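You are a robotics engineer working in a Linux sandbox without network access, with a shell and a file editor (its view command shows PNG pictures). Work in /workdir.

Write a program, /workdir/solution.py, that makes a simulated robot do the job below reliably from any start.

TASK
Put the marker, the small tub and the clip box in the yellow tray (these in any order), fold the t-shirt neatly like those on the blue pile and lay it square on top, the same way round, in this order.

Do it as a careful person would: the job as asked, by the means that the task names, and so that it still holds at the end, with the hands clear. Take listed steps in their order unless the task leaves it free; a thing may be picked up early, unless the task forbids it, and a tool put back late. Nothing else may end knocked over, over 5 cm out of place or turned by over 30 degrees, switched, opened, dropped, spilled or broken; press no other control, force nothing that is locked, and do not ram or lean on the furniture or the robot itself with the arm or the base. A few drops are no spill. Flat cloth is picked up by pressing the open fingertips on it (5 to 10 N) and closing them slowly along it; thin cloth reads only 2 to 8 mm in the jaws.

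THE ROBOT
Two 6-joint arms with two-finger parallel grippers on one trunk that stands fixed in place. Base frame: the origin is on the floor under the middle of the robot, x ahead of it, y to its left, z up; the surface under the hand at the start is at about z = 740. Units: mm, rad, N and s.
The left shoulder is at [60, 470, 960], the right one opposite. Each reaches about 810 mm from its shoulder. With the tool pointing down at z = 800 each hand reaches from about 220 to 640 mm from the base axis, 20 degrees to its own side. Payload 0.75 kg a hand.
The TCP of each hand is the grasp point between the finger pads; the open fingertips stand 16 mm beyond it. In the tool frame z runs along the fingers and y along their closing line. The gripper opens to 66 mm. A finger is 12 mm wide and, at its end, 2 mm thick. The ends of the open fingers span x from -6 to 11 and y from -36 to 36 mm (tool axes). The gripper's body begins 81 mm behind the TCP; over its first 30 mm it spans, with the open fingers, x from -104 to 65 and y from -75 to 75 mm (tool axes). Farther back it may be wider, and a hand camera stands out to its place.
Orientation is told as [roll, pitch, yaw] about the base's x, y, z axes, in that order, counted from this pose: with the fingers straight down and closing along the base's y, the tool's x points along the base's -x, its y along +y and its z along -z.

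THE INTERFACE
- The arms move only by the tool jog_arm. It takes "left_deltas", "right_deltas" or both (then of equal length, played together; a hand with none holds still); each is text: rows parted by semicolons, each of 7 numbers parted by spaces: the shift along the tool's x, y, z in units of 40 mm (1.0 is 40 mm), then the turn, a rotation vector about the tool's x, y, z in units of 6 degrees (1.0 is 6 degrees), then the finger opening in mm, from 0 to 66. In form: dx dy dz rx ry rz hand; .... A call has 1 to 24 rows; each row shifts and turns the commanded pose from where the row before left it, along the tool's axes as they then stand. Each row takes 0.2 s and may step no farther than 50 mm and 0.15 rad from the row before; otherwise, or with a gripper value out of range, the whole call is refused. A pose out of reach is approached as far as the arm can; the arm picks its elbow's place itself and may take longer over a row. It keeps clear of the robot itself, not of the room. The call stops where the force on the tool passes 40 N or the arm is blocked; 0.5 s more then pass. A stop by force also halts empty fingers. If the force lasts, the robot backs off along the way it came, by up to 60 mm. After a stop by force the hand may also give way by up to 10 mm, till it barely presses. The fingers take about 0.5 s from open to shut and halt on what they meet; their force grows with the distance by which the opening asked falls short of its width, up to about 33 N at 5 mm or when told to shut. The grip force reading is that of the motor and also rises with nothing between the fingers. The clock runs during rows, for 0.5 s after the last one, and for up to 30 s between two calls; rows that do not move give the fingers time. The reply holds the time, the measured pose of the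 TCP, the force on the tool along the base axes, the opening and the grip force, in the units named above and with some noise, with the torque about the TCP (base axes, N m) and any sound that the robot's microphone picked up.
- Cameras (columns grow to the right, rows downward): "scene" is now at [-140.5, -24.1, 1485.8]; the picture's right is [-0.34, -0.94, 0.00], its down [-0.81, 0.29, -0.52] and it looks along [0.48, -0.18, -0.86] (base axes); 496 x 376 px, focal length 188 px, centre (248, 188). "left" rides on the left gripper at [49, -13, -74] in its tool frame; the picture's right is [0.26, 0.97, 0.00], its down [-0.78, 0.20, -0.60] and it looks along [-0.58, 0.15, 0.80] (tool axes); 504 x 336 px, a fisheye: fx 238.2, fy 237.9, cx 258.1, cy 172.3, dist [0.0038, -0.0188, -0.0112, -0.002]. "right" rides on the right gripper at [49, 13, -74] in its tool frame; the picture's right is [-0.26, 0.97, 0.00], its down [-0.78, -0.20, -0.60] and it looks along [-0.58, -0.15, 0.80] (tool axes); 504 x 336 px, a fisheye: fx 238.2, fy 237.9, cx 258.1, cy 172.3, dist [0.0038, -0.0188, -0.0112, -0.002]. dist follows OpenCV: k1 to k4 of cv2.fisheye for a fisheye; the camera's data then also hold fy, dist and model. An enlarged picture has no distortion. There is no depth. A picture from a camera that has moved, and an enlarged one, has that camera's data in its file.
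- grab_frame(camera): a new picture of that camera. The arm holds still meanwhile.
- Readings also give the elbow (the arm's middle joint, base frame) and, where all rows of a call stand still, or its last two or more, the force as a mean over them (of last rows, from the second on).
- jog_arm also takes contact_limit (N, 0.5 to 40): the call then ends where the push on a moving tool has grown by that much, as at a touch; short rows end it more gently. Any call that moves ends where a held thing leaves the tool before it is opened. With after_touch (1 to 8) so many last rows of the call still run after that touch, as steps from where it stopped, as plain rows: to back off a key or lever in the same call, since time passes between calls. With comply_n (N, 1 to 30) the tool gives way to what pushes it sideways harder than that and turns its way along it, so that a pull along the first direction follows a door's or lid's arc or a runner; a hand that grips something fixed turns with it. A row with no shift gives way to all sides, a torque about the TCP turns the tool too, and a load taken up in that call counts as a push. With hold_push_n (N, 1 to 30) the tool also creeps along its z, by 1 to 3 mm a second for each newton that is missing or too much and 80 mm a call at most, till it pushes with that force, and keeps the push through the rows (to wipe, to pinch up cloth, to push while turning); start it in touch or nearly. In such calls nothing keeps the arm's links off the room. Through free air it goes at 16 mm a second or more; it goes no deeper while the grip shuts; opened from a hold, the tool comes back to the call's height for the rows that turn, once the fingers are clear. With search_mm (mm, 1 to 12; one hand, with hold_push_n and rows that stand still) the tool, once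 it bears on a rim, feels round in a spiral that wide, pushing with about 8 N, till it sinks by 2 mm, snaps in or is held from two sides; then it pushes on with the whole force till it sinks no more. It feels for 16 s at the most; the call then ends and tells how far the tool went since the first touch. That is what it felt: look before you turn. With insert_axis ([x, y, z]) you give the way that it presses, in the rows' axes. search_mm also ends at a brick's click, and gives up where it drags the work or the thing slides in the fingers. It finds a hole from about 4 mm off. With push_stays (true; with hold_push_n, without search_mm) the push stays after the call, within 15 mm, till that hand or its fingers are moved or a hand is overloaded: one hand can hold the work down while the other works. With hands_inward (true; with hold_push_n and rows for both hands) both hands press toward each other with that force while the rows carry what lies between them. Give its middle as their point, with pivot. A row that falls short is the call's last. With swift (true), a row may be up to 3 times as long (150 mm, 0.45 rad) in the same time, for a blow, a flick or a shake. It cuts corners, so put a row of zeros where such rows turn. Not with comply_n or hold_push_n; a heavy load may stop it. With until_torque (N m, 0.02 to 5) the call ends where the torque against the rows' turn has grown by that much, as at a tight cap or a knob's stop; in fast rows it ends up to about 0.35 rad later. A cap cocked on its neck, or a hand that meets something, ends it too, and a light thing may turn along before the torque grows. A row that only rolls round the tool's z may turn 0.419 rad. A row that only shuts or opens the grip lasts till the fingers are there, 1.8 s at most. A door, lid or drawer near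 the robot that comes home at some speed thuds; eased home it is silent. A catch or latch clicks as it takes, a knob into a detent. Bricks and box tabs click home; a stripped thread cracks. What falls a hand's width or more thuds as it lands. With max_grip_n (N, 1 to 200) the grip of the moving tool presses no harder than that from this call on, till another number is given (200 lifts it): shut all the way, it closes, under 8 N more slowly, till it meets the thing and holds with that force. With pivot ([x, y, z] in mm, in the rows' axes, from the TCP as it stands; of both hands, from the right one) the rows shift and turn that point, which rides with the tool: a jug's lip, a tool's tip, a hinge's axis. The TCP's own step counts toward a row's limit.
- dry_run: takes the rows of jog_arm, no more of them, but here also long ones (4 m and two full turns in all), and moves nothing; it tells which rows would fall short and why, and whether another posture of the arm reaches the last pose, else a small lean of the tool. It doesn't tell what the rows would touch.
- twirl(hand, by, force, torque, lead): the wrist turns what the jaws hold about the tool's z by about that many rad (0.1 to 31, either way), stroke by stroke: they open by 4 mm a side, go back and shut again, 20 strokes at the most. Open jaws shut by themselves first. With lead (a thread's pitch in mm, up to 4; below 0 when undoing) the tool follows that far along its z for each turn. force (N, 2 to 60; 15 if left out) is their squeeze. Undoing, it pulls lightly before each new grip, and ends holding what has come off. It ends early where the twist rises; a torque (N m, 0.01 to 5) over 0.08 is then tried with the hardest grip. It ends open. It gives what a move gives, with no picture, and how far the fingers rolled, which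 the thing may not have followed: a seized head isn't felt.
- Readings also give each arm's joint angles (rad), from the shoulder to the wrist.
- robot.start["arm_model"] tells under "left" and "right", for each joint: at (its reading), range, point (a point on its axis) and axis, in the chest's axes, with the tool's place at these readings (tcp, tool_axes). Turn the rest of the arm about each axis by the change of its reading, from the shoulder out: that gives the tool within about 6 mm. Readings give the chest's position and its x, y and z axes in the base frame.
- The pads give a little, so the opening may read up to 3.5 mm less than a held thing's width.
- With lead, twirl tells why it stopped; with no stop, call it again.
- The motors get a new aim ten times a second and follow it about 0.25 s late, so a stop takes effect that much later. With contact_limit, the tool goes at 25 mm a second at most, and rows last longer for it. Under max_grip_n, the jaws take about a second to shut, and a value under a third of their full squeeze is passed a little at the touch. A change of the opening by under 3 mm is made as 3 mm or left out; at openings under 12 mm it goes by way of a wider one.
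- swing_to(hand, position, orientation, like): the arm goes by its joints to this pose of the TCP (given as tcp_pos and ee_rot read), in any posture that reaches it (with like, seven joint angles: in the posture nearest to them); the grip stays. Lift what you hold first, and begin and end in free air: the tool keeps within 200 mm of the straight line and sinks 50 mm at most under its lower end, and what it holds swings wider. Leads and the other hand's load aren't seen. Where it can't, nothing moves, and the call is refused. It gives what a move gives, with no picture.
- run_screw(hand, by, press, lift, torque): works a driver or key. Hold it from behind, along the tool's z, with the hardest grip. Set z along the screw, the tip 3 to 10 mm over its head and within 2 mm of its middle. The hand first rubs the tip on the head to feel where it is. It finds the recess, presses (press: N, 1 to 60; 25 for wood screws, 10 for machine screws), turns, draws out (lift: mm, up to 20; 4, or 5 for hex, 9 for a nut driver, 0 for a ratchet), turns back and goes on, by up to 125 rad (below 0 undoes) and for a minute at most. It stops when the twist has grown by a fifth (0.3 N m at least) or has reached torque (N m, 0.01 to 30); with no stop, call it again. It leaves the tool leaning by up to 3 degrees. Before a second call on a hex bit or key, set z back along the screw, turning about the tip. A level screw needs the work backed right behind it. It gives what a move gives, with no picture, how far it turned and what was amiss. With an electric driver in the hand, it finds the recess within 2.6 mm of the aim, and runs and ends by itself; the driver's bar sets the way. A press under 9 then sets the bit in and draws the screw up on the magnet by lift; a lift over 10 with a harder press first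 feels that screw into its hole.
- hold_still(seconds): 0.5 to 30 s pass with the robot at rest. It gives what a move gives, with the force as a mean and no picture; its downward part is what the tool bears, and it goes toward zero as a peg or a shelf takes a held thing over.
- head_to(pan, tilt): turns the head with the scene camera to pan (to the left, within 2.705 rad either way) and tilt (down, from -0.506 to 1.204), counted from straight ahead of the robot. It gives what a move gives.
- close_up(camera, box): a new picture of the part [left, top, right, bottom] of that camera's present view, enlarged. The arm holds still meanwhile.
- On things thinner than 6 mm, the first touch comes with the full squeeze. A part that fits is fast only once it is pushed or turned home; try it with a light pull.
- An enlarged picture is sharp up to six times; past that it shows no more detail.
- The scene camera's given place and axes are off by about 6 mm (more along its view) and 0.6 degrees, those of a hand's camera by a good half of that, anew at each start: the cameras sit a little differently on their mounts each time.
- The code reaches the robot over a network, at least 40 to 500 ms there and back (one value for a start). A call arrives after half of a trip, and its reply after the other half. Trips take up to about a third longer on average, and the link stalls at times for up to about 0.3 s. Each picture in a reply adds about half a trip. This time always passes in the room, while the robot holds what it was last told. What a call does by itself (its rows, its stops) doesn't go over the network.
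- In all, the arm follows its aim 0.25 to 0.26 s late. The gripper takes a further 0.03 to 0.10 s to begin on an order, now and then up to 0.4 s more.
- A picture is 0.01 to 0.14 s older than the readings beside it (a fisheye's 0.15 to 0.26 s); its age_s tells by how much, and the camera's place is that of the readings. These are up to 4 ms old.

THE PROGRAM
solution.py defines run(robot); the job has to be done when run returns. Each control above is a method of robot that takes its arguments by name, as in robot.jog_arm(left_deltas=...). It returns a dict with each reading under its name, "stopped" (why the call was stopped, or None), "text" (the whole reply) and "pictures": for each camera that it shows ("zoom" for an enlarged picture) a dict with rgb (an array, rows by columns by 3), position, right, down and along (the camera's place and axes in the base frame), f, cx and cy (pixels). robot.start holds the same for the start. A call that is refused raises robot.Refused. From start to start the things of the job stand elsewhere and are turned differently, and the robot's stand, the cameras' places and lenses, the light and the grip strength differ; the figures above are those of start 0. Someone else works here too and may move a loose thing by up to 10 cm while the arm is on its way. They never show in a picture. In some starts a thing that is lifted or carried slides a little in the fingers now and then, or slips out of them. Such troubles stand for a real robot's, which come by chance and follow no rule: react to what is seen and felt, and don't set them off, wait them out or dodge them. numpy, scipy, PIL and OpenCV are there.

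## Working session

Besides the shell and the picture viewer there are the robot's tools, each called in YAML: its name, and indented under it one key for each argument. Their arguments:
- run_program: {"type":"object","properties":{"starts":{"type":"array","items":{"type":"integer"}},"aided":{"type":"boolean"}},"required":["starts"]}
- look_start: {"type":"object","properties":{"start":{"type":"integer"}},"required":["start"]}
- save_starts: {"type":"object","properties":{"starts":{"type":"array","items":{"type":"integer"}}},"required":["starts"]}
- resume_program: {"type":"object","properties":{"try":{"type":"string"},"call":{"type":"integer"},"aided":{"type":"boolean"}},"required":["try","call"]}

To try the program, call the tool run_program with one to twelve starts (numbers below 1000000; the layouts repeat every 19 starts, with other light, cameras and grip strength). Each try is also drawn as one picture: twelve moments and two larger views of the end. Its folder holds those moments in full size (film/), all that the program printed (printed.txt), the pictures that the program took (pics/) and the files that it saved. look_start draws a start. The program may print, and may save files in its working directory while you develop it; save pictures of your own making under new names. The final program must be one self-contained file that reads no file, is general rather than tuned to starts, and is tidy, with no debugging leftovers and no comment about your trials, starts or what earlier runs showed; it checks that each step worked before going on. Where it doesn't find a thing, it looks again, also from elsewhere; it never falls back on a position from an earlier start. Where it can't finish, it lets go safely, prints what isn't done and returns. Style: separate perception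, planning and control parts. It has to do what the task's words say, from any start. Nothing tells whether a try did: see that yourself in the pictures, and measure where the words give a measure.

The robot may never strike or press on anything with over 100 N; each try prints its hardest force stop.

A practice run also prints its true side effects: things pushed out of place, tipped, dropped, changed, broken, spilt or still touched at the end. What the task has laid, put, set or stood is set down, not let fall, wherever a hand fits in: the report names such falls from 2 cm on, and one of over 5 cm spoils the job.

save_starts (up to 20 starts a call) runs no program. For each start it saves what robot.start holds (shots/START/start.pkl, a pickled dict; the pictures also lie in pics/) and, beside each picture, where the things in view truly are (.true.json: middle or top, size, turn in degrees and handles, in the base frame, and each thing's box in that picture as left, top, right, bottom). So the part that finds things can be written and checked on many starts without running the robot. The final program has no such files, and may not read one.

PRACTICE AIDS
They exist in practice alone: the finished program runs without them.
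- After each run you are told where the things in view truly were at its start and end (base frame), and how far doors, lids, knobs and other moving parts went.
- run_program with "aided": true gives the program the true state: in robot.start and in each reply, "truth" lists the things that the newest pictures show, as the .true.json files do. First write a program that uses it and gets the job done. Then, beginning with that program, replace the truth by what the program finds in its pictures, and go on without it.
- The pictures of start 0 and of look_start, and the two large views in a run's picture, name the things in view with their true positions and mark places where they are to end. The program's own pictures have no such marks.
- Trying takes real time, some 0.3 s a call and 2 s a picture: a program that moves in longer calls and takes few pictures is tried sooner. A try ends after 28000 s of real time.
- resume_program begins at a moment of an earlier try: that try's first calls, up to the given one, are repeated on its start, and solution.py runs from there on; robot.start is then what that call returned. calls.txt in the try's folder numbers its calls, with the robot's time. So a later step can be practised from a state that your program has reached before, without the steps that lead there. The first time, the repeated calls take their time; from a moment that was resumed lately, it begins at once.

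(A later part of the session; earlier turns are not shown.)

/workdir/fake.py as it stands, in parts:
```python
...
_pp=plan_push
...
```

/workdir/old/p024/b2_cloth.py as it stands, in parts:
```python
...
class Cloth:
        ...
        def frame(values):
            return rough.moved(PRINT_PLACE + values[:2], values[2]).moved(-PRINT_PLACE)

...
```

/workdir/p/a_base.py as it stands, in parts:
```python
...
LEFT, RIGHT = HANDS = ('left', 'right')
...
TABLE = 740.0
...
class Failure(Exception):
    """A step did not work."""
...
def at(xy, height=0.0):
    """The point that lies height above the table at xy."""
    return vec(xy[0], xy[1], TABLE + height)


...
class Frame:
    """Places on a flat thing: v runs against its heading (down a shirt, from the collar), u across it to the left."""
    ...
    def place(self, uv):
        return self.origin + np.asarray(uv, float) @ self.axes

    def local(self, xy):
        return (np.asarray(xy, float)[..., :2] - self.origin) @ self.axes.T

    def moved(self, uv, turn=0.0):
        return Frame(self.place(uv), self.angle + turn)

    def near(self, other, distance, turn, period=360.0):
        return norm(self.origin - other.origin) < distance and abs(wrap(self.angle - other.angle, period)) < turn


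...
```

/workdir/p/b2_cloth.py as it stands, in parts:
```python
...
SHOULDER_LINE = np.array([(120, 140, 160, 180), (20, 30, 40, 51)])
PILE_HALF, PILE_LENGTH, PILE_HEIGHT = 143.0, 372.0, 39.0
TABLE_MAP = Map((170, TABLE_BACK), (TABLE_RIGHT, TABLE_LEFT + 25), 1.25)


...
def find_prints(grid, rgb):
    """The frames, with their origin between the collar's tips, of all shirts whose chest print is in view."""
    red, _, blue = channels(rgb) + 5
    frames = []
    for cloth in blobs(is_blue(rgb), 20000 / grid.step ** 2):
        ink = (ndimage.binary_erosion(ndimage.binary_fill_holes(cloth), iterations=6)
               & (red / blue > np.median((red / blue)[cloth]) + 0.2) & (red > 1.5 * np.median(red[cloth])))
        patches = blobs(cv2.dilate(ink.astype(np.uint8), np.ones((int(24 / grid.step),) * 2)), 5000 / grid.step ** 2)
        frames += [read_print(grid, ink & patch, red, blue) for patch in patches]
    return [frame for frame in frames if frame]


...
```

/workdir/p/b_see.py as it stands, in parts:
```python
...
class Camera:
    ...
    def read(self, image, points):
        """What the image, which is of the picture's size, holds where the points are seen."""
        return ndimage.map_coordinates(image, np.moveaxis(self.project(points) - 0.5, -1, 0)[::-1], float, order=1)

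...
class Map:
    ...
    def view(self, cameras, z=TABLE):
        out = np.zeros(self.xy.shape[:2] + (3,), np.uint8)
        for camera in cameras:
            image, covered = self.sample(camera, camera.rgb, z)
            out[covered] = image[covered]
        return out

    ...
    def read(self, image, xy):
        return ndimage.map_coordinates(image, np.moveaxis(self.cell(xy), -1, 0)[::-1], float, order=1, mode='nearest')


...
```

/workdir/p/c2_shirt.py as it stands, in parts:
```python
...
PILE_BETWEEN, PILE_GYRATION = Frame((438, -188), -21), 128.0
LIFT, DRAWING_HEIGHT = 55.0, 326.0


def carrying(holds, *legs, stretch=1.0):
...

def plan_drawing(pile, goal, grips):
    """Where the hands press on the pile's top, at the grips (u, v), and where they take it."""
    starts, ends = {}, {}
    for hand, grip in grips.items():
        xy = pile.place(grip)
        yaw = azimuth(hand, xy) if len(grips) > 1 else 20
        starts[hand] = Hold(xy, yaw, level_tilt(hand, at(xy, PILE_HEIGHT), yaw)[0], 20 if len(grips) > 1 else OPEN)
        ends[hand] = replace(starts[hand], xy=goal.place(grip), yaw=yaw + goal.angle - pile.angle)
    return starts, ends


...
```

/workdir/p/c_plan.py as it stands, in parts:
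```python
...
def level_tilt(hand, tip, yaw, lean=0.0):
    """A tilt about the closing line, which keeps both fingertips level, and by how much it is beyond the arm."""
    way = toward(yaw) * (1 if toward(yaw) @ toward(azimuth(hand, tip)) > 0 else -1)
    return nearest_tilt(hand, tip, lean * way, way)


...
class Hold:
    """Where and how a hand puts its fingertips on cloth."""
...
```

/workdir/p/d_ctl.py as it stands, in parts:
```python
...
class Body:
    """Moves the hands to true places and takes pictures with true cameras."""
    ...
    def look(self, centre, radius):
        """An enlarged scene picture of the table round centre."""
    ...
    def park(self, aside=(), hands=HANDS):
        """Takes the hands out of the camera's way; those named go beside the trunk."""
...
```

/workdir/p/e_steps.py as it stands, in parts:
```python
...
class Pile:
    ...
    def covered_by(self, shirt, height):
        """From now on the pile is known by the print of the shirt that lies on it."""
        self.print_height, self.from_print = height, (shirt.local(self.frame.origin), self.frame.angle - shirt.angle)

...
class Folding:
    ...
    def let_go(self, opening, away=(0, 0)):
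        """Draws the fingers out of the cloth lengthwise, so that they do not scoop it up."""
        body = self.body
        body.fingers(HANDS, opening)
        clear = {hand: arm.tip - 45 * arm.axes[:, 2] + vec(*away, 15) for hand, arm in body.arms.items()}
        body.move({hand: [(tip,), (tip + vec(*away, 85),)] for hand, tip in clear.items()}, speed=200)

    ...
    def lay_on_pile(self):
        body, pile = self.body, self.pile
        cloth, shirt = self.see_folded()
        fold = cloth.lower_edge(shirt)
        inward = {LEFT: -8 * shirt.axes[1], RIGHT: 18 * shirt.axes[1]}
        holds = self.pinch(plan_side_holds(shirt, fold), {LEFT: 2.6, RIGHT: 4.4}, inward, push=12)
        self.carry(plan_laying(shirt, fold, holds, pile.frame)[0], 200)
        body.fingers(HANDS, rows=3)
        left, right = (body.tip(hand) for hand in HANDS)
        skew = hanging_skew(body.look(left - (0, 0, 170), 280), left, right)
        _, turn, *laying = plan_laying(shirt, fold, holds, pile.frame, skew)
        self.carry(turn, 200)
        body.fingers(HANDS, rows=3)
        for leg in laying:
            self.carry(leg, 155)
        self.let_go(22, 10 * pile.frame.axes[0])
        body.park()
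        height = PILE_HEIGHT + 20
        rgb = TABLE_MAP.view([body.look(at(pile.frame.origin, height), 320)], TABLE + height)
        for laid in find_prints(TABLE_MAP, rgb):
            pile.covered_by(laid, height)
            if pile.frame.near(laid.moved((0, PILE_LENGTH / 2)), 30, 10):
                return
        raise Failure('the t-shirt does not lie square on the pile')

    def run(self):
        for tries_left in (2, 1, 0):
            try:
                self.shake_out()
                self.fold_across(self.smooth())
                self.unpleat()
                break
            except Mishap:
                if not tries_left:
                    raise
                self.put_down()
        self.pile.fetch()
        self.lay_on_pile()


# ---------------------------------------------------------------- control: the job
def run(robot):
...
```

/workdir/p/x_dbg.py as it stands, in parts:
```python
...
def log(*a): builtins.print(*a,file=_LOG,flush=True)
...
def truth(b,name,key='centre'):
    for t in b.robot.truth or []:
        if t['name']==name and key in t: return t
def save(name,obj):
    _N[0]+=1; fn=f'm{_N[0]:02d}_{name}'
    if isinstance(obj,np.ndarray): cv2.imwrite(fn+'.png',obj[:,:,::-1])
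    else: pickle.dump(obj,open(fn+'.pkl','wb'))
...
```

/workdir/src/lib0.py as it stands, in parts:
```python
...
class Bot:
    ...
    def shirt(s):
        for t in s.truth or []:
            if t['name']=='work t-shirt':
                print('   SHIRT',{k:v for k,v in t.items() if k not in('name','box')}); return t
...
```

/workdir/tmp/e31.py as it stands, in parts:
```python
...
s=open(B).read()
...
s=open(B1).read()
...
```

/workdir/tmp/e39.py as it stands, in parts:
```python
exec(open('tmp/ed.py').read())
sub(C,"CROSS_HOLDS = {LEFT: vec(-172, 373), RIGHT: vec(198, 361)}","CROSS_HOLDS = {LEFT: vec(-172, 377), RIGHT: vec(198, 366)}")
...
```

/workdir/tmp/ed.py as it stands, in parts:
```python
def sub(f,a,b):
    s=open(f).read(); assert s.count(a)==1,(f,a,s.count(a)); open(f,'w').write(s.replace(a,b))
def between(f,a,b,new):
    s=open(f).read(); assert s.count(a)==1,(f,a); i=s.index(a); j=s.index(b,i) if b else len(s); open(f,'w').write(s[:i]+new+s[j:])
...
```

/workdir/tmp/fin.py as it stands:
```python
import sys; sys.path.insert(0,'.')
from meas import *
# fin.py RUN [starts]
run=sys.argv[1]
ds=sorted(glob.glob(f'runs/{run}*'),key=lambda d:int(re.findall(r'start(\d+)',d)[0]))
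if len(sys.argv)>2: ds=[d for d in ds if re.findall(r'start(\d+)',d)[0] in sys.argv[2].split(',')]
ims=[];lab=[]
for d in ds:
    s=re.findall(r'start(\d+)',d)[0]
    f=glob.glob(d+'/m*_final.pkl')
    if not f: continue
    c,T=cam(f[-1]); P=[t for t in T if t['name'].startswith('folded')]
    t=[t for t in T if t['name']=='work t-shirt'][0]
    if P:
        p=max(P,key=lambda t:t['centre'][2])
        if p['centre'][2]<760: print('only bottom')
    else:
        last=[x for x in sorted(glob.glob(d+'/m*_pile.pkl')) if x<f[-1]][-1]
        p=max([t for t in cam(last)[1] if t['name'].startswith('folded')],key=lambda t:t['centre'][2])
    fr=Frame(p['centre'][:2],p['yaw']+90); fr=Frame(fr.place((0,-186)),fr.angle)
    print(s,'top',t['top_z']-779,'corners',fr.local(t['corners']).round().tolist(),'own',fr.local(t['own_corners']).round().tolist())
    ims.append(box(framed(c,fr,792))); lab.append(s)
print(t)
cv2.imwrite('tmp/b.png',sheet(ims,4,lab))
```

View /workdir/tmp/b.png

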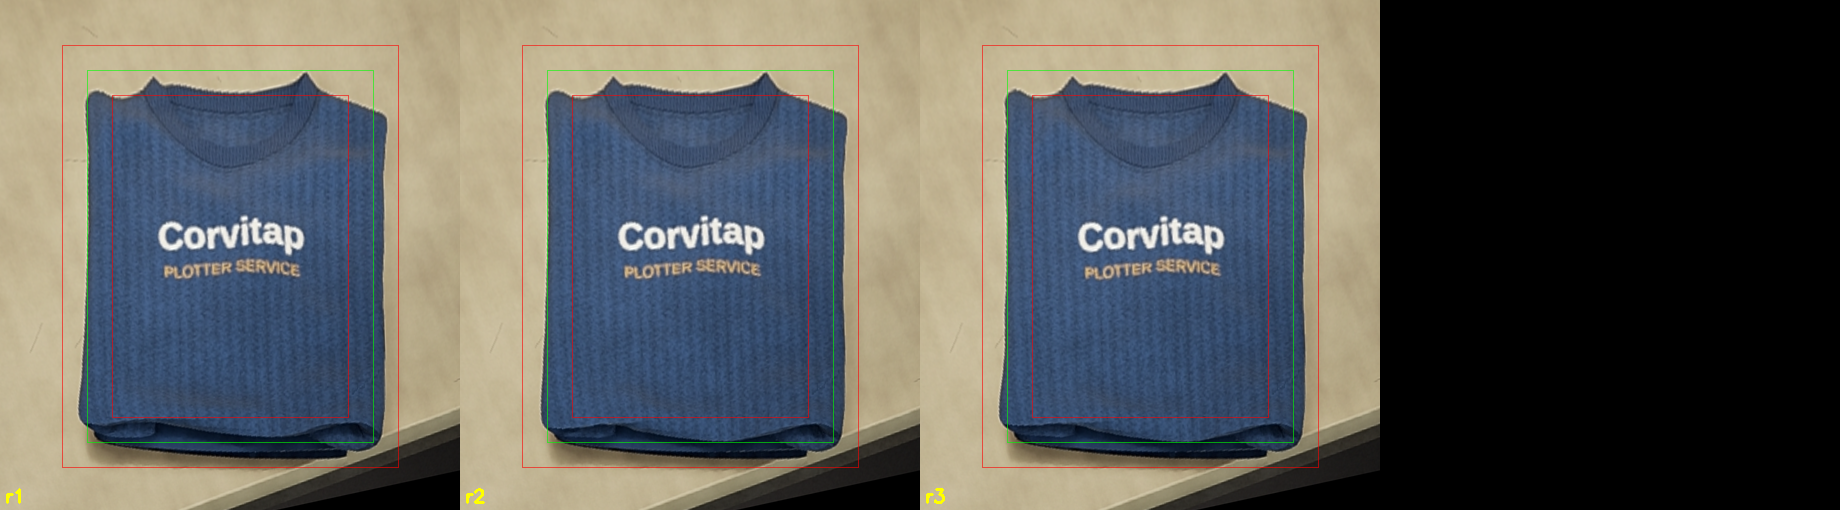

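```bash
cd /workdir && cat > tmp/e42.py <<'EOF'
exec(open('tmp/ed.py').read())
sub(B,"PILE_HALF, PILE_LENGTH, PILE_HEIGHT = 143.0, 372.0, 39.0\n","PILE_HALF, PILE_LENGTH, PILE_HEIGHT = 143.0, 372.0, 39.0\nLAID_HEIGHT, LAID_MIDDLE = PILE_HEIGHT + 14, (0, 204)\n")
sub(B,"The frames, with their origin between the collar's tips, of all shirts","The frames, with their origin just above the collar, of all shirts")
sub(C,"LIFT, DRAWING_HEIGHT = 55.0, 326.0\n","LIFT, DRAWING_HEIGHT = 55.0, 326.0\nPATS = ((-100, 160), (-95, 90), (90, 160), (70, 60), (70, -50))\n")
sub(C,"def plan_drawing(pile, goal, grips):",'''def plan_patting(pile):
    """The right hand's holds on the folds of the laid shirt."""
    return [{RIGHT: Hold(xy, pile.angle, level_tilt(RIGHT, at(xy, LAID_HEIGHT), pile.angle)[0], 50)} for xy in pile.place(PATS)]


def plan_drawing(pile, goal, grips):''')
between(E,"        self.let_go(22, 10 * pile.frame.axes[0])\n","    def run(self):",'''        self.let_go(22, 10 * pile.frame.axes[0])
        body.park()

    def pat_down(self):
        """Flattens the folds that still stand round, and checks how the shirt lies."""
        body, pile = self.body, self.pile
        for holds in plan_patting(pile.frame):
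            body.drag(holds, holds, LAID_HEIGHT - 2, 10)
        body.park()
        rgb = TABLE_MAP.view([body.look(at(pile.frame.origin, LAID_HEIGHT), 320)], TABLE + LAID_HEIGHT)
        for laid in find_prints(TABLE_MAP, rgb):
            pile.covered_by(laid, LAID_HEIGHT)
            if pile.frame.near(laid.moved(LAID_MIDDLE), 25, 10):
                return
        raise Failure('the t-shirt does not lie square on the pile')

''')
sub(E,"        self.lay_on_pile()\n","        self.lay_on_pile()\n        self.pat_down()\n")
open('p/x_var.py','a').write('''
_drag=Body.drag
def drag(s,a,b,h,p):
    def rep(n):
        s.look((440,-190),320); t=truth(s,'work t-shirt'); fr=Frame(*PF[0]) 
        if t: log('REPORT',n,'top',t['top_z']-779,'mid',t['centre'][2]-779,sorted((fr.local(t['corners'])+(0,186)).round().tolist()))
    if a is b and not PF[1:]: rep('before'); PF.append(1); save('laid',LOOKS[-1])
    _drag(s,a,b,h,p)
    if a is b: rep('pat')
Body.drag=drag
PF=[]; _pp=plan_patting
def plan_patting(p):
    PF.append((p.origin,p.angle)); return _pp(p)
''')
EOF
python3 tmp/e42.py && ./mk.sh a_base.py b_see.py b1_things.py b2_cloth.py c_plan.py c1_things.py c2_shirt.py d_ctl.py e_steps.py x_dbg.py x_var.py && timeout 500 python3 mock.py 7 2>&1 | tail -12 | cut -c1-200; mkdir -p old/p042 && cp p/*.py old/p042/
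```

```text
    step()
    ~~~~^^
  File "/workdir/solution.py", line 1554, in run
    self.pat_down()
    ~~~~~~~~~~~~~^^
  File "/workdir/solution.py", line 1531, in pat_down
    for holds in plan_patting(pile.frame):
                 ~~~~~~~~~~~~^^^^^^^^^^^^
  File "/workdir/solution.py", line 1703, in plan_patting
    PF.append((p.origin,p.angle)); return _pp(p)
                                          ~~~^^^
TypeError: plan_push() missing 2 required positional arguments: 'home' and 'longest'
```

```bash
cd /workdir && sed -i 's/_pp\b/_ppat/g; s/_drag\b/_drag0/g' p/x_var.py && ./mk.sh a_base.py b_see.py b1_things.py b2_cloth.py c_plan.py c1_things.py c2_shirt.py d_ctl.py e_steps.py x_dbg.py x_var.py && timeout 500 python3 mock.py 7 2>&1 | tail -12 | cut -c1-200; cp p/*.py old/p042/
```

```text
Not done: the t-shirt is not folded neatly on the pile (the t-shirt does not lie square on the pile).
push (F(436,-166;-18.0), F(562,-740;10.0), 104.3) -> F(421,-268;1.9) contact [143.  55.]
push (F(421,-268;1.9), F(562,-740;10.0), 1000) -> F(456,-429;22.7) contact [143.  36.]
push (F(456,-429;22.7), F(562,-740;10.0), 1000) -> F(517,-582;20.6) contact [143.  -4.]
push (F(517,-582;20.6), F(562,-740;10.0), 1000) -> F(562,-740;11.2) contact [143. -16.]
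7 ok 316
```

run_program:
  starts: [124,125,126,127,128,129,131,132,134,139,140,142]
  aided: true

```text
start 124: the program ran to its end; ended at 368 s after 308 calls; force stops 0; side effects: none; picture: runs/042_start124/film.png
truly, at the start (base frame, mm): marker middle [663.0, 112.0, 750.0], turned -53.0 degrees; yellow tray top [344.0, 156.0, 744.0], turned -89.0 degrees; small tub middle [493.0, 211.0, 763.0], turned -82.0 degrees; clip box middle [498.0, 63.0, 754.0], turned -114.0 degrees; work t-shirt middle [543.0, -171.0, 757.0], its own corners (two of the hem, then the upper outer ends) [[769.0, -450.0, 742.0], [291.0, -436.0, 742.0], [457.0, 14.0, 743.0], [637.0, -1.0, 741.0]], the middle of its top edge [566.0, -48.0, 776.0], 49% lying open; yellow tray middle [344.0, 156.0, 755.0], turned -89.0 degrees
truly, at the end (base frame, mm): marker middle [387.0, 167.0, 754.0], turned -92.0 degrees; yellow tray top [349.0, 162.0, 744.0], turned -90.0 degrees; small tub middle [323.0, 218.0, 767.0], turned -98.0 degrees; clip box middle [329.0, 120.0, 758.0], turned -90.0 degrees; work t-shirt middle [582.0, -716.0, 788.0], its own corners (two of the hem, then the upper outer ends) [[753.0, -640.0, 791.0], [670.0, -766.0, 780.0], [619.0, -693.0, 780.0], [660.0, -771.0, 790.0]], the middle of its top edge [763.0, -760.0, 781.0], 32% lying open; folded blue t-shirt middle [599.0, -716.0, 769.0], turned -107.0 degrees; folded blue t-shirt middle [613.0, -711.0, 749.0], turned -109.0 degrees

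start 125: the program ran to its end; ended at 476 s after 307 calls; force stops 0; side effects: none; picture: runs/042_start125/film.png
truly, at the start (base frame, mm): marker middle [648.0, 130.0, 750.0], turned -104.0 degrees; yellow tray top [355.0, 179.0, 744.0], turned -95.0 degrees; small tub middle [510.0, 251.0, 763.0], turned -66.0 degrees; clip box middle [512.0, 145.0, 754.0], turned -102.0 degrees; work t-shirt middle [543.0, -171.0, 757.0], its own corners (two of the hem, then the upper outer ends) [[769.0, -450.0, 742.0], [291.0, -436.0, 742.0], [457.0, 14.0, 743.0], [637.0, -1.0, 741.0]], the middle of its top edge [566.0, -48.0, 776.0], 49% lying open; yellow tray middle [355.0, 179.0, 755.0], turned -95.0 degrees
truly, at the end (base frame, mm): marker middle [392.0, 173.0, 754.0], turned -92.0 degrees; yellow tray top [355.0, 176.0, 744.0], turned -94.0 degrees; small tub middle [331.0, 229.0, 767.0], turned -80.0 degrees; clip box middle [330.0, 132.0, 758.0], turned -94.0 degrees; work t-shirt middle [592.0, -706.0, 788.0], its own corners (two of the hem, then the upper outer ends) [[695.0, -669.0, 785.0], [690.0, -767.0, 784.0], [663.0, -661.0, 780.0], [658.0, -758.0, 792.0]], the middle of its top edge [790.0, -741.0, 781.0], 32% lying open; yellow tray middle [355.0, 176.0, 755.0], turned -94.0 degrees; folded blue t-shirt middle [620.0, -708.0, 769.0], turned -97.0 degrees; folded blue t-shirt middle [637.0, -716.0, 749.0], turned -100.0 degrees

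start 126: the program ran to its end; ended at 432 s after 301 calls; force stops 0; side effects: none; picture: runs/042_start126/film.png
truly, at the start (base frame, mm): marker middle [583.0, 180.0, 750.0], turned -80.0 degrees; yellow tray top [341.0, 148.0, 744.0], turned -90.0 degrees; small tub middle [494.0, 215.0, 763.0], turned -68.0 degrees; clip box middle [510.0, 115.0, 754.0], turned -120.0 degrees; work t-shirt middle [543.0, -171.0, 757.0], its own corners (two of the hem, then the upper outer ends) [[769.0, -450.0, 742.0], [291.0, -436.0, 742.0], [457.0, 14.0, 743.0], [637.0, -1.0, 741.0]], the middle of its top edge [566.0, -48.0, 776.0], 49% lying open; yellow tray middle [341.0, 148.0, 755.0], turned -90.0 degrees
truly, at the end (base frame, mm): marker middle [381.0, 151.0, 754.0], turned -88.0 degrees; yellow tray top [340.0, 148.0, 744.0], turned -90.0 degrees; small tub middle [314.0, 203.0, 767.0], turned -83.0 degrees; clip box middle [318.0, 105.0, 758.0], turned -91.0 degrees; work t-shirt middle [615.0, -738.0, 788.0], its own corners (two of the hem, then the upper outer ends) [[727.0, -666.0, 785.0], [744.0, -765.0, 782.0], [683.0, -693.0, 780.0], [684.0, -780.0, 789.0]], the middle of its top edge [804.0, -714.0, 781.0], 31% lying open; yellow tray middle [340.0, 148.0, 755.0], turned -90.0 degrees; folded blue t-shirt middle [625.0, -735.0, 769.0], turned -87.0 degrees

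start 127: the program ran to its end; ended at 417 s after 302 calls; force stops 0; side effects: none; picture: runs/042_start127/film.png
truly, at the start (base frame, mm): marker middle [650.0, 169.0, 750.0], turned -111.0 degrees; yellow tray top [356.0, 181.0, 744.0], turned -93.0 degrees; small tub middle [513.0, 242.0, 763.0], turned -96.0 degrees; clip box middle [493.0, 75.0, 754.0], turned -129.0 degrees; work t-shirt middle [543.0, -171.0, 757.0], its own corners (two of the hem, then the upper outer ends) [[769.0, -450.0, 742.0], [291.0, -436.0, 742.0], [457.0, 14.0, 743.0], [637.0, -1.0, 741.0]], the middle of its top edge [566.0, -48.0, 776.0], 49% lying open; yellow tray middle [356.0, 181.0, 755.0], turned -93.0 degrees
truly, at the end (base frame, mm): marker middle [392.0, 177.0, 754.0], turned -91.0 degrees; yellow tray top [354.0, 181.0, 744.0], turned -93.0 degrees; small tub middle [330.0, 232.0, 767.0], turned -110.0 degrees; clip box middle [328.0, 139.0, 758.0], turned -93.0 degrees; work t-shirt middle [479.0, -749.0, 789.0], its own corners (two of the hem, then the upper outer ends) [[604.0, -643.0, 781.0], [598.0, -740.0, 781.0], [518.0, -690.0, 780.0], [550.0, -783.0, 789.0]], the middle of its top edge [661.0, -704.0, 781.0], 30% lying open; folded blue t-shirt middle [498.0, -739.0, 769.0], turned -77.0 degrees; yellow tray middle [354.0, 181.0, 755.0], turned -93.0 degrees; folded blue t-shirt middle [511.0, -731.0, 749.0], turned -80.0 degrees

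start 128: the program ran to its end; ended at 412 s after 307 calls; force stops 0; side effects: none; picture: runs/042_start128/film.png
truly, at the start (base frame, mm): marker middle [619.0, 189.0, 750.0], turned -68.0 degrees; yellow tray top [376.0, 238.0, 744.0], turned -91.0 degrees; small tub middle [513.0, 254.0, 763.0], turned -90.0 degrees; clip box middle [504.0, 74.0, 754.0], turned -117.0 degrees; work t-shirt middle [543.0, -171.0, 757.0], its own corners (two of the hem, then the upper outer ends) [[769.0, -450.0, 742.0], [291.0, -436.0, 742.0], [457.0, 14.0, 743.0], [637.0, -1.0, 741.0]], the middle of its top edge [566.0, -48.0, 776.0], 49% lying open; yellow tray middle [376.0, 238.0, 755.0], turned -91.0 degrees
truly, at the end (base frame, mm): marker middle [420.0, 241.0, 754.0], turned -90.0 degrees; yellow tray top [381.0, 238.0, 744.0], turned -90.0 degrees; small tub middle [353.0, 295.0, 767.0], turned -95.0 degrees; clip box middle [364.0, 188.0, 758.0], turned -91.0 degrees; work t-shirt middle [617.0, -717.0, 789.0], its own corners (two of the hem, then the upper outer ends) [[729.0, -704.0, 785.0], [732.0, -794.0, 782.0], [682.0, -685.0, 780.0], [683.0, -754.0, 788.0]], the middle of its top edge [810.0, -742.0, 781.0], 31% lying open; yellow tray middle [381.0, 238.0, 755.0], turned -90.0 degrees; folded blue t-shirt middle [634.0, -717.0, 769.0], turned -100.0 degrees

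start 129: the program ran to its end; ended at 460 s after 314 calls; force stops 1, the hardest at 40 N; side effects: none; picture: runs/042_start129/film.png
truly, at the start (base frame, mm): marker middle [667.0, 120.0, 750.0], turned -59.0 degrees; yellow tray top [363.0, 238.0, 744.0], turned -92.0 degrees; small tub middle [506.0, 234.0, 763.0], turned -64.0 degrees; clip box middle [488.0, 55.0, 754.0], turned -92.0 degrees; work t-shirt middle [543.0, -171.0, 757.0], its own corners (two of the hem, then the upper outer ends) [[769.0, -450.0, 742.0], [291.0, -436.0, 742.0], [457.0, 14.0, 743.0], [637.0, -1.0, 741.0]], the middle of its top edge [566.0, -48.0, 776.0], 49% lying open; yellow tray middle [363.0, 238.0, 755.0], turned -92.0 degrees
truly, at the end (base frame, mm): marker middle [407.0, 241.0, 754.0], turned -95.0 degrees; yellow tray top [368.0, 238.0, 744.0], turned -92.0 degrees; small tub middle [344.0, 293.0, 767.0], turned -69.0 degrees; clip box middle [344.0, 195.0, 758.0], turned -93.0 degrees; work t-shirt middle [559.0, -735.0, 789.0], its own corners (two of the hem, then the upper outer ends) [[702.0, -707.0, 781.0], [665.0, -799.0, 786.0], [613.0, -707.0, 780.0], [622.0, -789.0, 787.0]], the middle of its top edge [744.0, -781.0, 781.0], 31% lying open; yellow tray middle [368.0, 238.0, 755.0], turned -92.0 degrees; folded blue t-shirt middle [576.0, -735.0, 769.0], turned -104.0 degrees; folded blue t-shirt middle [591.0, -733.0, 749.0], turned -107.0 degrees

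start 131: the program ran to its end; ended at 420 s after 318 calls; force stops 0; side effects: none; picture: runs/042_start131/film.png
truly, at the start (base frame, mm): marker middle [600.0, 191.0, 750.0], turned -98.0 degrees; yellow tray top [360.0, 189.0, 744.0], turned -93.0 degrees; small tub middle [500.0, 204.0, 763.0], turned -85.0 degrees; clip box middle [504.0, 103.0, 754.0], turned -138.0 degrees; work t-shirt middle [543.0, -171.0, 757.0], its own corners (two of the hem, then the upper outer ends) [[769.0, -450.0, 742.0], [291.0, -436.0, 742.0], [457.0, 14.0, 743.0], [637.0, -1.0, 741.0]], the middle of its top edge [566.0, -48.0, 776.0], 49% lying open; yellow tray middle [360.0, 189.0, 755.0], turned -93.0 degrees
truly, at the end (base frame, mm): marker middle [364.0, 190.0, 754.0], turned -89.0 degrees; yellow tray top [323.0, 193.0, 744.0], turned -89.0 degrees; small tub middle [288.0, 252.0, 767.0], turned -85.0 degrees; clip box middle [300.0, 146.0, 758.0], turned -89.0 degrees; work t-shirt middle [485.0, -708.0, 789.0], its own corners (two of the hem, then the upper outer ends) [[611.0, -643.0, 781.0], [616.0, -742.0, 781.0], [540.0, -672.0, 780.0], [556.0, -750.0, 787.0]], the middle of its top edge [671.0, -671.0, 781.0], 31% lying open; folded blue t-shirt middle [499.0, -700.0, 769.0], turned -82.0 degrees; folded blue t-shirt middle [513.0, -691.0, 749.0], turned -84.0 degrees; yellow tray middle [323.0, 193.0, 755.0], turned -89.0 degrees

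start 132: the program ran to its end; ended at 387 s after 313 calls; force stops 1, the hardest at 40 N; side effects: none; picture: runs/042_start132/film.png
truly, at the start (base frame, mm): marker middle [638.0, 176.0, 750.0], turned -93.0 degrees; yellow tray top [364.0, 160.0, 744.0], turned -82.0 degrees; small tub middle [515.0, 228.0, 763.0], turned -81.0 degrees; clip box middle [498.0, 129.0, 754.0], turned -105.0 degrees; work t-shirt middle [543.0, -171.0, 757.0], its own corners (two of the hem, then the upper outer ends) [[769.0, -449.0, 742.0], [292.0, -436.0, 742.0], [457.0, 14.0, 743.0], [637.0, 0.0, 741.0]], the middle of its top edge [566.0, -48.0, 776.0], 49% lying open; yellow tray middle [364.0, 160.0, 755.0], turned -82.0 degrees
truly, at the end (base frame, mm): marker middle [398.0, 162.0, 754.0], turned -82.0 degrees; yellow tray top [364.0, 160.0, 744.0], turned -82.0 degrees; small tub middle [327.0, 216.0, 767.0], turned -97.0 degrees; clip box middle [349.0, 111.0, 758.0], turned -82.0 degrees; work t-shirt middle [556.0, -730.0, 788.0], its own corners (two of the hem, then the upper outer ends) [[686.0, -664.0, 781.0], [687.0, -745.0, 781.0], [609.0, -674.0, 780.0], [614.0, -781.0, 789.0]], the middle of its top edge [744.0, -712.0, 781.0], 30% lying open; yellow tray middle [364.0, 160.0, 755.0], turned -82.0 degrees; folded blue t-shirt middle [575.0, -720.0, 769.0], turned -86.0 degrees; folded blue t-shirt middle [591.0, -716.0, 749.0], turned -88.0 degrees

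start 134: the program ran to its end; ended at 401 s after 301 calls; force stops 0; side effects: none; picture: runs/042_start134/film.png
truly, at the start (base frame, mm): marker middle [595.0, 174.0, 750.0], turned -111.0 degrees; yellow tray top [355.0, 155.0, 744.0], turned -85.0 degrees; small tub middle [504.0, 221.0, 763.0], turned -73.0 degrees; clip box middle [508.0, 70.0, 754.0], turned -90.0 degrees; work t-shirt middle [543.0, -171.0, 757.0], its own corners (two of the hem, then the upper outer ends) [[769.0, -450.0, 742.0], [291.0, -436.0, 742.0], [457.0, 14.0, 743.0], [637.0, -1.0, 741.0]], the middle of its top edge [566.0, -48.0, 776.0], 49% lying open; yellow tray middle [355.0, 155.0, 755.0], turned -85.0 degrees
truly, at the end (base frame, mm): marker middle [387.0, 157.0, 754.0], turned -84.0 degrees; yellow tray top [349.0, 155.0, 744.0], turned -85.0 degrees; small tub middle [318.0, 203.0, 767.0], turned -89.0 degrees; clip box middle [329.0, 113.0, 758.0], turned -84.0 degrees; work t-shirt middle [556.0, -748.0, 789.0], its own corners (two of the hem, then the upper outer ends) [[668.0, -678.0, 783.0], [688.0, -772.0, 781.0], [625.0, -708.0, 780.0], [622.0, -784.0, 786.0]], the middle of its top edge [741.0, -712.0, 781.0], 31% lying open; yellow tray middle [349.0, 155.0, 755.0], turned -85.0 degrees; folded blue t-shirt middle [567.0, -743.0, 769.0], turned -82.0 degrees; folded blue t-shirt middle [582.0, -735.0, 749.0], turned -85.0 degrees

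start 139: the program ran to its end; ended at 421 s after 310 calls; force stops 0; side effects: none; picture: runs/042_start139/film.png
truly, at the start (base frame, mm): marker middle [624.0, 192.0, 750.0], turned -71.0 degrees; yellow tray top [365.0, 190.0, 744.0], turned -90.0 degrees; small tub middle [505.0, 253.0, 763.0], turned -78.0 degrees; clip box middle [510.0, 139.0, 754.0], turned -102.0 degrees; work t-shirt middle [543.0, -171.0, 757.0], its own corners (two of the hem, then the upper outer ends) [[769.0, -450.0, 742.0], [291.0, -436.0, 742.0], [457.0, 14.0, 743.0], [637.0, -1.0, 741.0]], the middle of its top edge [566.0, -48.0, 776.0], 49% lying open; yellow tray middle [365.0, 190.0, 755.0], turned -90.0 degrees
truly, at the end (base frame, mm): marker middle [407.0, 185.0, 754.0], turned -91.0 degrees; yellow tray top [367.0, 187.0, 744.0], turned -90.0 degrees; small tub middle [342.0, 239.0, 767.0], turned -92.0 degrees; clip box middle [341.0, 145.0, 758.0], turned -90.0 degrees; work t-shirt middle [589.0, -756.0, 788.0], its own corners (two of the hem, then the upper outer ends) [[693.0, -654.0, 784.0], [701.0, -759.0, 787.0], [659.0, -698.0, 781.0], [661.0, -779.0, 789.0]], the middle of its top edge [777.0, -701.0, 781.0], 32% lying open; yellow tray middle [367.0, 187.0, 755.0], turned -90.0 degrees; folded blue t-shirt middle [600.0, -747.0, 769.0], turned -76.0 degrees

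start 140: the program ran to its end; ended at 380 s after 295 calls; force stops 0; side effects: none; picture: runs/042_start140/film.png
truly, at the start (base frame, mm): marker middle [575.0, 169.0, 750.0], turned -88.0 degrees; yellow tray top [344.0, 221.0, 744.0], turned -91.0 degrees; small tub middle [502.0, 232.0, 763.0], turned -48.0 degrees; clip box middle [497.0, 105.0, 754.0], turned -73.0 degrees; work t-shirt middle [543.0, -171.0, 757.0], its own corners (two of the hem, then the upper outer ends) [[769.0, -449.0, 742.0], [292.0, -436.0, 742.0], [457.0, 14.0, 743.0], [637.0, 0.0, 741.0]], the middle of its top edge [566.0, -48.0, 776.0], 49% lying open; yellow tray middle [344.0, 221.0, 755.0], turned -91.0 degrees
truly, at the end (base frame, mm): marker middle [395.0, 223.0, 754.0], turned -88.0 degrees; yellow tray top [363.0, 216.0, 744.0], turned -88.0 degrees; small tub middle [332.0, 270.0, 767.0], turned -54.0 degrees; clip box middle [340.0, 173.0, 758.0], turned -88.0 degrees; work t-shirt middle [523.0, -765.0, 789.0], its own corners (two of the hem, then the upper outer ends) [[640.0, -716.0, 785.0], [615.0, -794.0, 784.0], [597.0, -729.0, 780.0], [591.0, -820.0, 795.0]], the middle of its top edge [716.0, -772.0, 781.0], 31% lying open; yellow tray middle [363.0, 216.0, 755.0], turned -88.0 degrees; folded blue t-shirt middle [537.0, -761.0, 769.0], turned -93.0 degrees; folded blue t-shirt middle [554.0, -765.0, 749.0], turned -95.0 degrees

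start 142: the program ran to its end; ended at 433 s after 312 calls; force stops 0; side effects: none; picture: runs/042_start142/film.png
truly, at the start (base frame, mm): marker middle [611.0, 139.0, 750.0], turned -60.0 degrees; yellow tray top [363.0, 180.0, 744.0], turned -95.0 degrees; small tub middle [508.0, 205.0, 763.0], turned -96.0 degrees; clip box middle [516.0, 125.0, 754.0], turned -87.0 degrees; work t-shirt middle [543.0, -171.0, 757.0], its own corners (two of the hem, then the upper outer ends) [[769.0, -449.0, 742.0], [292.0, -436.0, 742.0], [457.0, 14.0, 743.0], [637.0, 0.0, 741.0]], the middle of its top edge [566.0, -48.0, 776.0], 49% lying open; yellow tray middle [363.0, 180.0, 755.0], turned -95.0 degrees
truly, at the end (base frame, mm): marker middle [394.0, 177.0, 754.0], turned -96.0 degrees; yellow tray top [354.0, 184.0, 744.0], turned -96.0 degrees; small tub middle [333.0, 235.0, 767.0], turned -105.0 degrees; clip box middle [327.0, 142.0, 758.0], turned -95.0 degrees; work t-shirt middle [514.0, -713.0, 789.0], its own corners (two of the hem, then the upper outer ends) [[673.0, -658.0, 781.0], [608.0, -730.0, 782.0], [583.0, -683.0, 780.0], [572.0, -768.0, 790.0]], the middle of its top edge [703.0, -743.0, 781.0], 31% lying open; folded blue t-shirt middle [533.0, -717.0, 769.0], turned -100.0 degrees; yellow tray middle [354.0, 184.0, 755.0], turned -96.0 degrees; folded blue t-shirt middle [548.0, -719.0, 749.0], turned -102.0 degrees
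```

```bash
cd /workdir; cat runs/042*/printed.txt; python3 tmp/lv.py 042 | cut -c1-220; for d in runs/042*; do echo $d $(grep REPORT $d/log.txt | awk '{print $4}'); grep REPORT $d/log.txt | sed -n '1p;$p' | cut -c8-140; done; grep -B3 -A2 "stopped in" runs/042*/log.txt | cut -c1-260; python3 tmp/fin.py 042 >/dev/null
```

```text
1 042_start134 near [352. 361.] far [22. 28.] neck [12. 13.] pile est [2. 1.] moved [-0.  0.] edge 382.8 378 388 skew 0.1 w ('4.2', '6.1') laid [  1.4 -23.5] -1.9
6 042_start139 near [357. 371.] far [17. 30.] neck [5. 5.] pile est [2. 1.] moved [-0.  0.] edge 391.6 391 392 skew -8.2 w ('5.6', '5.8') laid [ 10.7 -26.7] 3.0
7 042_start140 near [365. 362.] far [16. 20.] neck [-2.  9.] pile est [1. 1.] moved [ 0. -0.] edge 394.0 394 394 skew 11.3 w ('3.2', '7.4') laid [  8.3 -30. ] 2.4
9 042_start142 near [368. 369.] far [29. 39.] neck [ 4. 14.] pile est [5. 1.] moved [-0.  0.] edge 379.0 386 372 skew -0.8 w ('4.3', '7.5') laid [ 10.2 -16.8] 1.6
10 042_start124 near [370. 358.] far [44. 38.] neck [ 6. 17.] pile est [1. 4.] moved [-0.  0.] edge 375.3 380 370 skew -7.0 w ('5.0', '7.4') laid [ -1.7 -10.1] -0.6
11 042_start125 near [383. 381.] far [39. 35.] neck [-9. 14.] pile est [2. 3.] moved [-0.  1.] edge 396.5 390 403 skew 5.7 w ('5.0', '6.0') laid [-14. -16.] -0.8
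12 042_start126 near [351. 364.] far [17. 27.] neck [18.  8.] pile est [-0.  0.] moved [-0.  0.] edge 384.0 384 384 skew -1.0 w ('4.3', '7.7') laid [ -5.4 -23.4] -2.6
13 042_start127 near [372. 363.] far [34. 27.] neck [-2. 19.] pile est [ 1. -1.] moved [-1. -0.] edge 373.7 377 371 skew -1.3 w ('4.9', '7.0') laid [ -7.9 -10.3] -1.6
14 042_start128 near [363. 373.] far [32. 21.] neck [6. 8.] pile est [5. 3.] moved [-0.  0.] edge 384.2 383 386 skew 0.8 w ('4.8', '7.2') laid [ -7.4 -22.8] -1.8
15 042_start129 near [369. 359.] far [37. 43.] neck [-4. 11.] pile est [1. 0.] moved [-0.  0.] edge 380.0 380 380 skew -0.5 w ('3.5', '5.9') laid [-20.  -13.5] -4.9
17 042_start131 near [363. 361.] far [33. 28.] neck [11. 12.] pile est [-0.  3.] moved [-1. -0.] edge 380.8 383 379 skew 2.5 w ('4.8', '7.0') laid [-10.4 -18.5] -3.5
18 042_start132 near [367. 365.] far [32. 28.] neck [-2. 18.] pile est [-1.  2.] moved [-0.  0.] edge 378.0 378 378 skew 1.8 w ('7.0', '6.3') laid [-11.2 -13.7] -1.2
runs/042_start124 48.0 32.0 35.0 35.0 35.0 35.0
before top 48.0 mid 10.0 [[-154.0, 43.0], [-154.0, 368.0], [142.0, 353.0], [159.0, 31.0]]
pat top 35.0 mid 9.0 [[-158.0, 370.0], [-154.0, 43.0], [145.0, 352.0], [159.0, 31.0]]
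runs/042_start125 36.0 36.0 36.0 36.0 35.0 33.0
before top 36.0 mid 10.0 [[-157.0, 38.0], [-140.0, 375.0], [141.0, 28.0], [152.0, 370.0]]
pat top 33.0 mid 10.0 [[-157.0, 39.0], [-134.0, 383.0], [137.0, 29.0], [148.0, 376.0]]
runs/042_start126 47.0 37.0 36.0 36.0 34.0 33.0
before top 47.0 mid 11.0 [[-146.0, 20.0], [-135.0, 353.0], [146.0, 25.0], [147.0, 362.0]]
pat top 33.0 mid 9.0 [[-146.0, 20.0], [-140.0, 354.0], [147.0, 361.0], [149.0, 24.0]]
runs/042_start127 46.0 32.0 34.0 34.0 34.0 34.0
before top 46.0 mid 11.0 [[-152.0, 37.0], [-140.0, 373.0], [127.0, 24.0], [145.0, 363.0]]
pat top 34.0 mid 10.0 [[-154.0, 38.0], [-141.0, 375.0], [125.0, 25.0], [145.0, 361.0]]
runs/042_start128 39.0 39.0 39.0 39.0 38.0 32.0
before top 39.0 mid 11.0 [[-157.0, 32.0], [-148.0, 364.0], [134.0, 16.0], [146.0, 359.0]]
pat top 32.0 mid 10.0 [[-157.0, 32.0], [-150.0, 363.0], [136.0, 16.0], [138.0, 368.0]]
runs/042_start129 43.0 39.0 39.0 39.0 38.0 36.0
before top 43.0 mid 11.0 [[-151.0, 35.0], [-150.0, 368.0], [146.0, 42.0], [146.0, 359.0]]
pat top 36.0 mid 10.0 [[-152.0, 368.0], [-151.0, 35.0], [143.0, 359.0], [146.0, 43.0]]
runs/042_start131 47.0 33.0 33.0 33.0 31.0 30.0
before top 47.0 mid 11.0 [[-155.0, 38.0], [-144.0, 362.0], [145.0, 359.0], [148.0, 24.0]]
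pat top 30.0 mid 10.0 [[-149.0, 31.0], [-147.0, 361.0], [146.0, 357.0], [148.0, 24.0]]
runs/042_start132 38.0 30.0 30.0 30.0 30.0 30.0
before top 38.0 mid 10.0 [[-150.0, 30.0], [-148.0, 368.0], [127.0, 26.0], [141.0, 362.0]]
pat top 30.0 mid 10.0 [[-151.0, 31.0], [-150.0, 365.0], [125.0, 27.0], [139.0, 363.0]]
runs/042_start134 41.0 38.0 38.0 38.0 36.0 32.0
before top 41.0 mid 11.0 [[-143.0, 23.0], [-141.0, 355.0], [138.0, 24.0], [148.0, 356.0]]
pat top 32.0 mid 10.0 [[-146.0, 353.0], [-145.0, 23.0], [142.0, 25.0], [147.0, 357.0]]
runs/042_start139 47.0 33.0 33.0 33.0 33.0 33.0
before top 47.0 mid 10.0 [[-152.0, 18.0], [-135.0, 364.0], [140.0, 364.0], [150.0, 27.0]]
pat top 33.0 mid 9.0 [[-153.0, 18.0], [-147.0, 358.0], [138.0, 368.0], [149.0, 26.0]]
runs/042_start140 49.0 34.0 34.0 33.0 32.0 31.0
before top 49.0 mid 12.0 [[-152.0, 22.0], [-132.0, 362.0], [138.0, 17.0], [144.0, 358.0]]
pat top 31.0 mid 10.0 [[-146.0, 16.0], [-137.0, 364.0], [139.0, 18.0], [145.0, 359.0]]
runs/042_start142 51.0 32.0 34.0 34.0 34.0 34.0
before top 51.0 mid 11.0 [[-151.0, 35.0], [-123.0, 370.0], [142.0, 361.0], [144.0, 30.0]]
pat top 34.0 mid 10.0 [[-152.0, 35.0], [-127.0, 374.0], [144.0, 31.0], [145.0, 362.0]]
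runs/042_start129/log.txt-=> hover Grasp(xy=array([666.9, 116. ]), yaw=np.float64(-59.01547837773836), shift=np.float64(0.0),
runs/042_start129/log.txt-  #76 t=99.4 r=108 n=2 {} L[665. 119. 782.] e[-2.  3.  4.] a[0. 1. 0.] F[ 2. -1.  1.] w42.1 
runs/042_start129/log.txt-  #77 t=100.5 r=109 n=1 {} L[666. 117. 776.] e[-0.  1. -2.] a[ 0. -0.  0.] F[-0.  0.  2.] w42.1 
runs/042_start129/log.txt:  #78 t=101.9 r=110 n=2 {} L[665. 118. 748.] e[0. 0. 0.] a[0. 0. 0.] F[-0.  2.  4.] w42.1 stopped in row 2 (left hand): the force on the tool passed its limit at 40 N (the readings are from after the stop); the commanded pose is now t
runs/042_start129/log.txt-  #79 t=103.3 r=111 n=2 {} L[667. 121. 749.] e[2. 3. 1.] a[ 0. -0.  0.] F[-0.  1.  2.] w55.9 
runs/042_start129/log.txt-  #80 t=105.0 r=112 n=4 {} L[649. 129. 865.] e[ -5.   2. -15.] a[ 1.  2. -0.] F[ 0. -1. -2.] w56.2 
--
runs/042_start131/log.txt-  #82 t=94.8 r=118 n=3 {} L[592. 194. 787.] e[-10.   4. -34.] a[ 1.  3. -0.] F[-1.  1. -3.] w17.5 
runs/042_start131/log.txt-## Tidying.find (tray) call 82 t 94.8 real 118
runs/042_start131/log.txt-=> find F(360,190;-3.6)
runs/042_start131/log.txt:  #84 t=97.7 r=121 n=6 {} L[398. 191. 798.] e[0. 0. 0.] a[0. 0. 0.] F[-1.  0. -1.] w0.0 stopped in row 6 (left hand): the held thing left the tool; the commanded pose is now the measured one
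runs/042_start131/log.txt-  #85 t=99.0 r=122 n=2 {} L[398. 191. 798.] e[ 0. -0.  0.] a[-0.  0. -0.] F[-0.  0.  0.] w13.9 
runs/042_start131/log.txt-  #86 t=100.3 r=123 n=3 {} L[395. 196. 868.] e[ -4.   3. -12.] a[ 1.  2. -1.] F[-1.  0. -3.] w13.9 
--
runs/042_start132/log.txt-  #270 t=333.3 r=2250 n=3 {} R[ 391. -270.  788.] e[-4.  2.  3.] a[-0.  1. -0.] F[0. 0. 2.] w65.9 
runs/042_start132/log.txt-  #271 t=334.2 r=2251 n=1 {} R[ 394. -273.  784.] e[ 0. -1. -1.] a[ 0. -0.  0.] F[0. 1. 2.] w65.9 
runs/042_start132/log.txt-  #272 t=335.2 r=2252 n=2 {} R[ 395. -275.  749.] e[ 0. -1. -2.] a[ 0. -0.  0.] F[2. 1. 2.] w65.9 
runs/042_start132/log.txt:  #273 t=336.6 r=2257 n=14 {} R[ 406. -297.  747.] e[0. 0. 0.] a[0. 0. 0.] F[-0. -4.  5.] w65.9 stopped in row 4 (right hand): the force on the tool passed its limit at 40 N (the readings are from after the stop); the commanded pose i
runs/042_start132/log.txt-  #274 t=338.4 r=2263 n=5 {} R[ 384. -254.  924.] e[-5.  1. -3.] a[-0.  1. -1.] F[-0. -1. -2.] w65.9 
runs/042_start132/log.txt-=> push None
```

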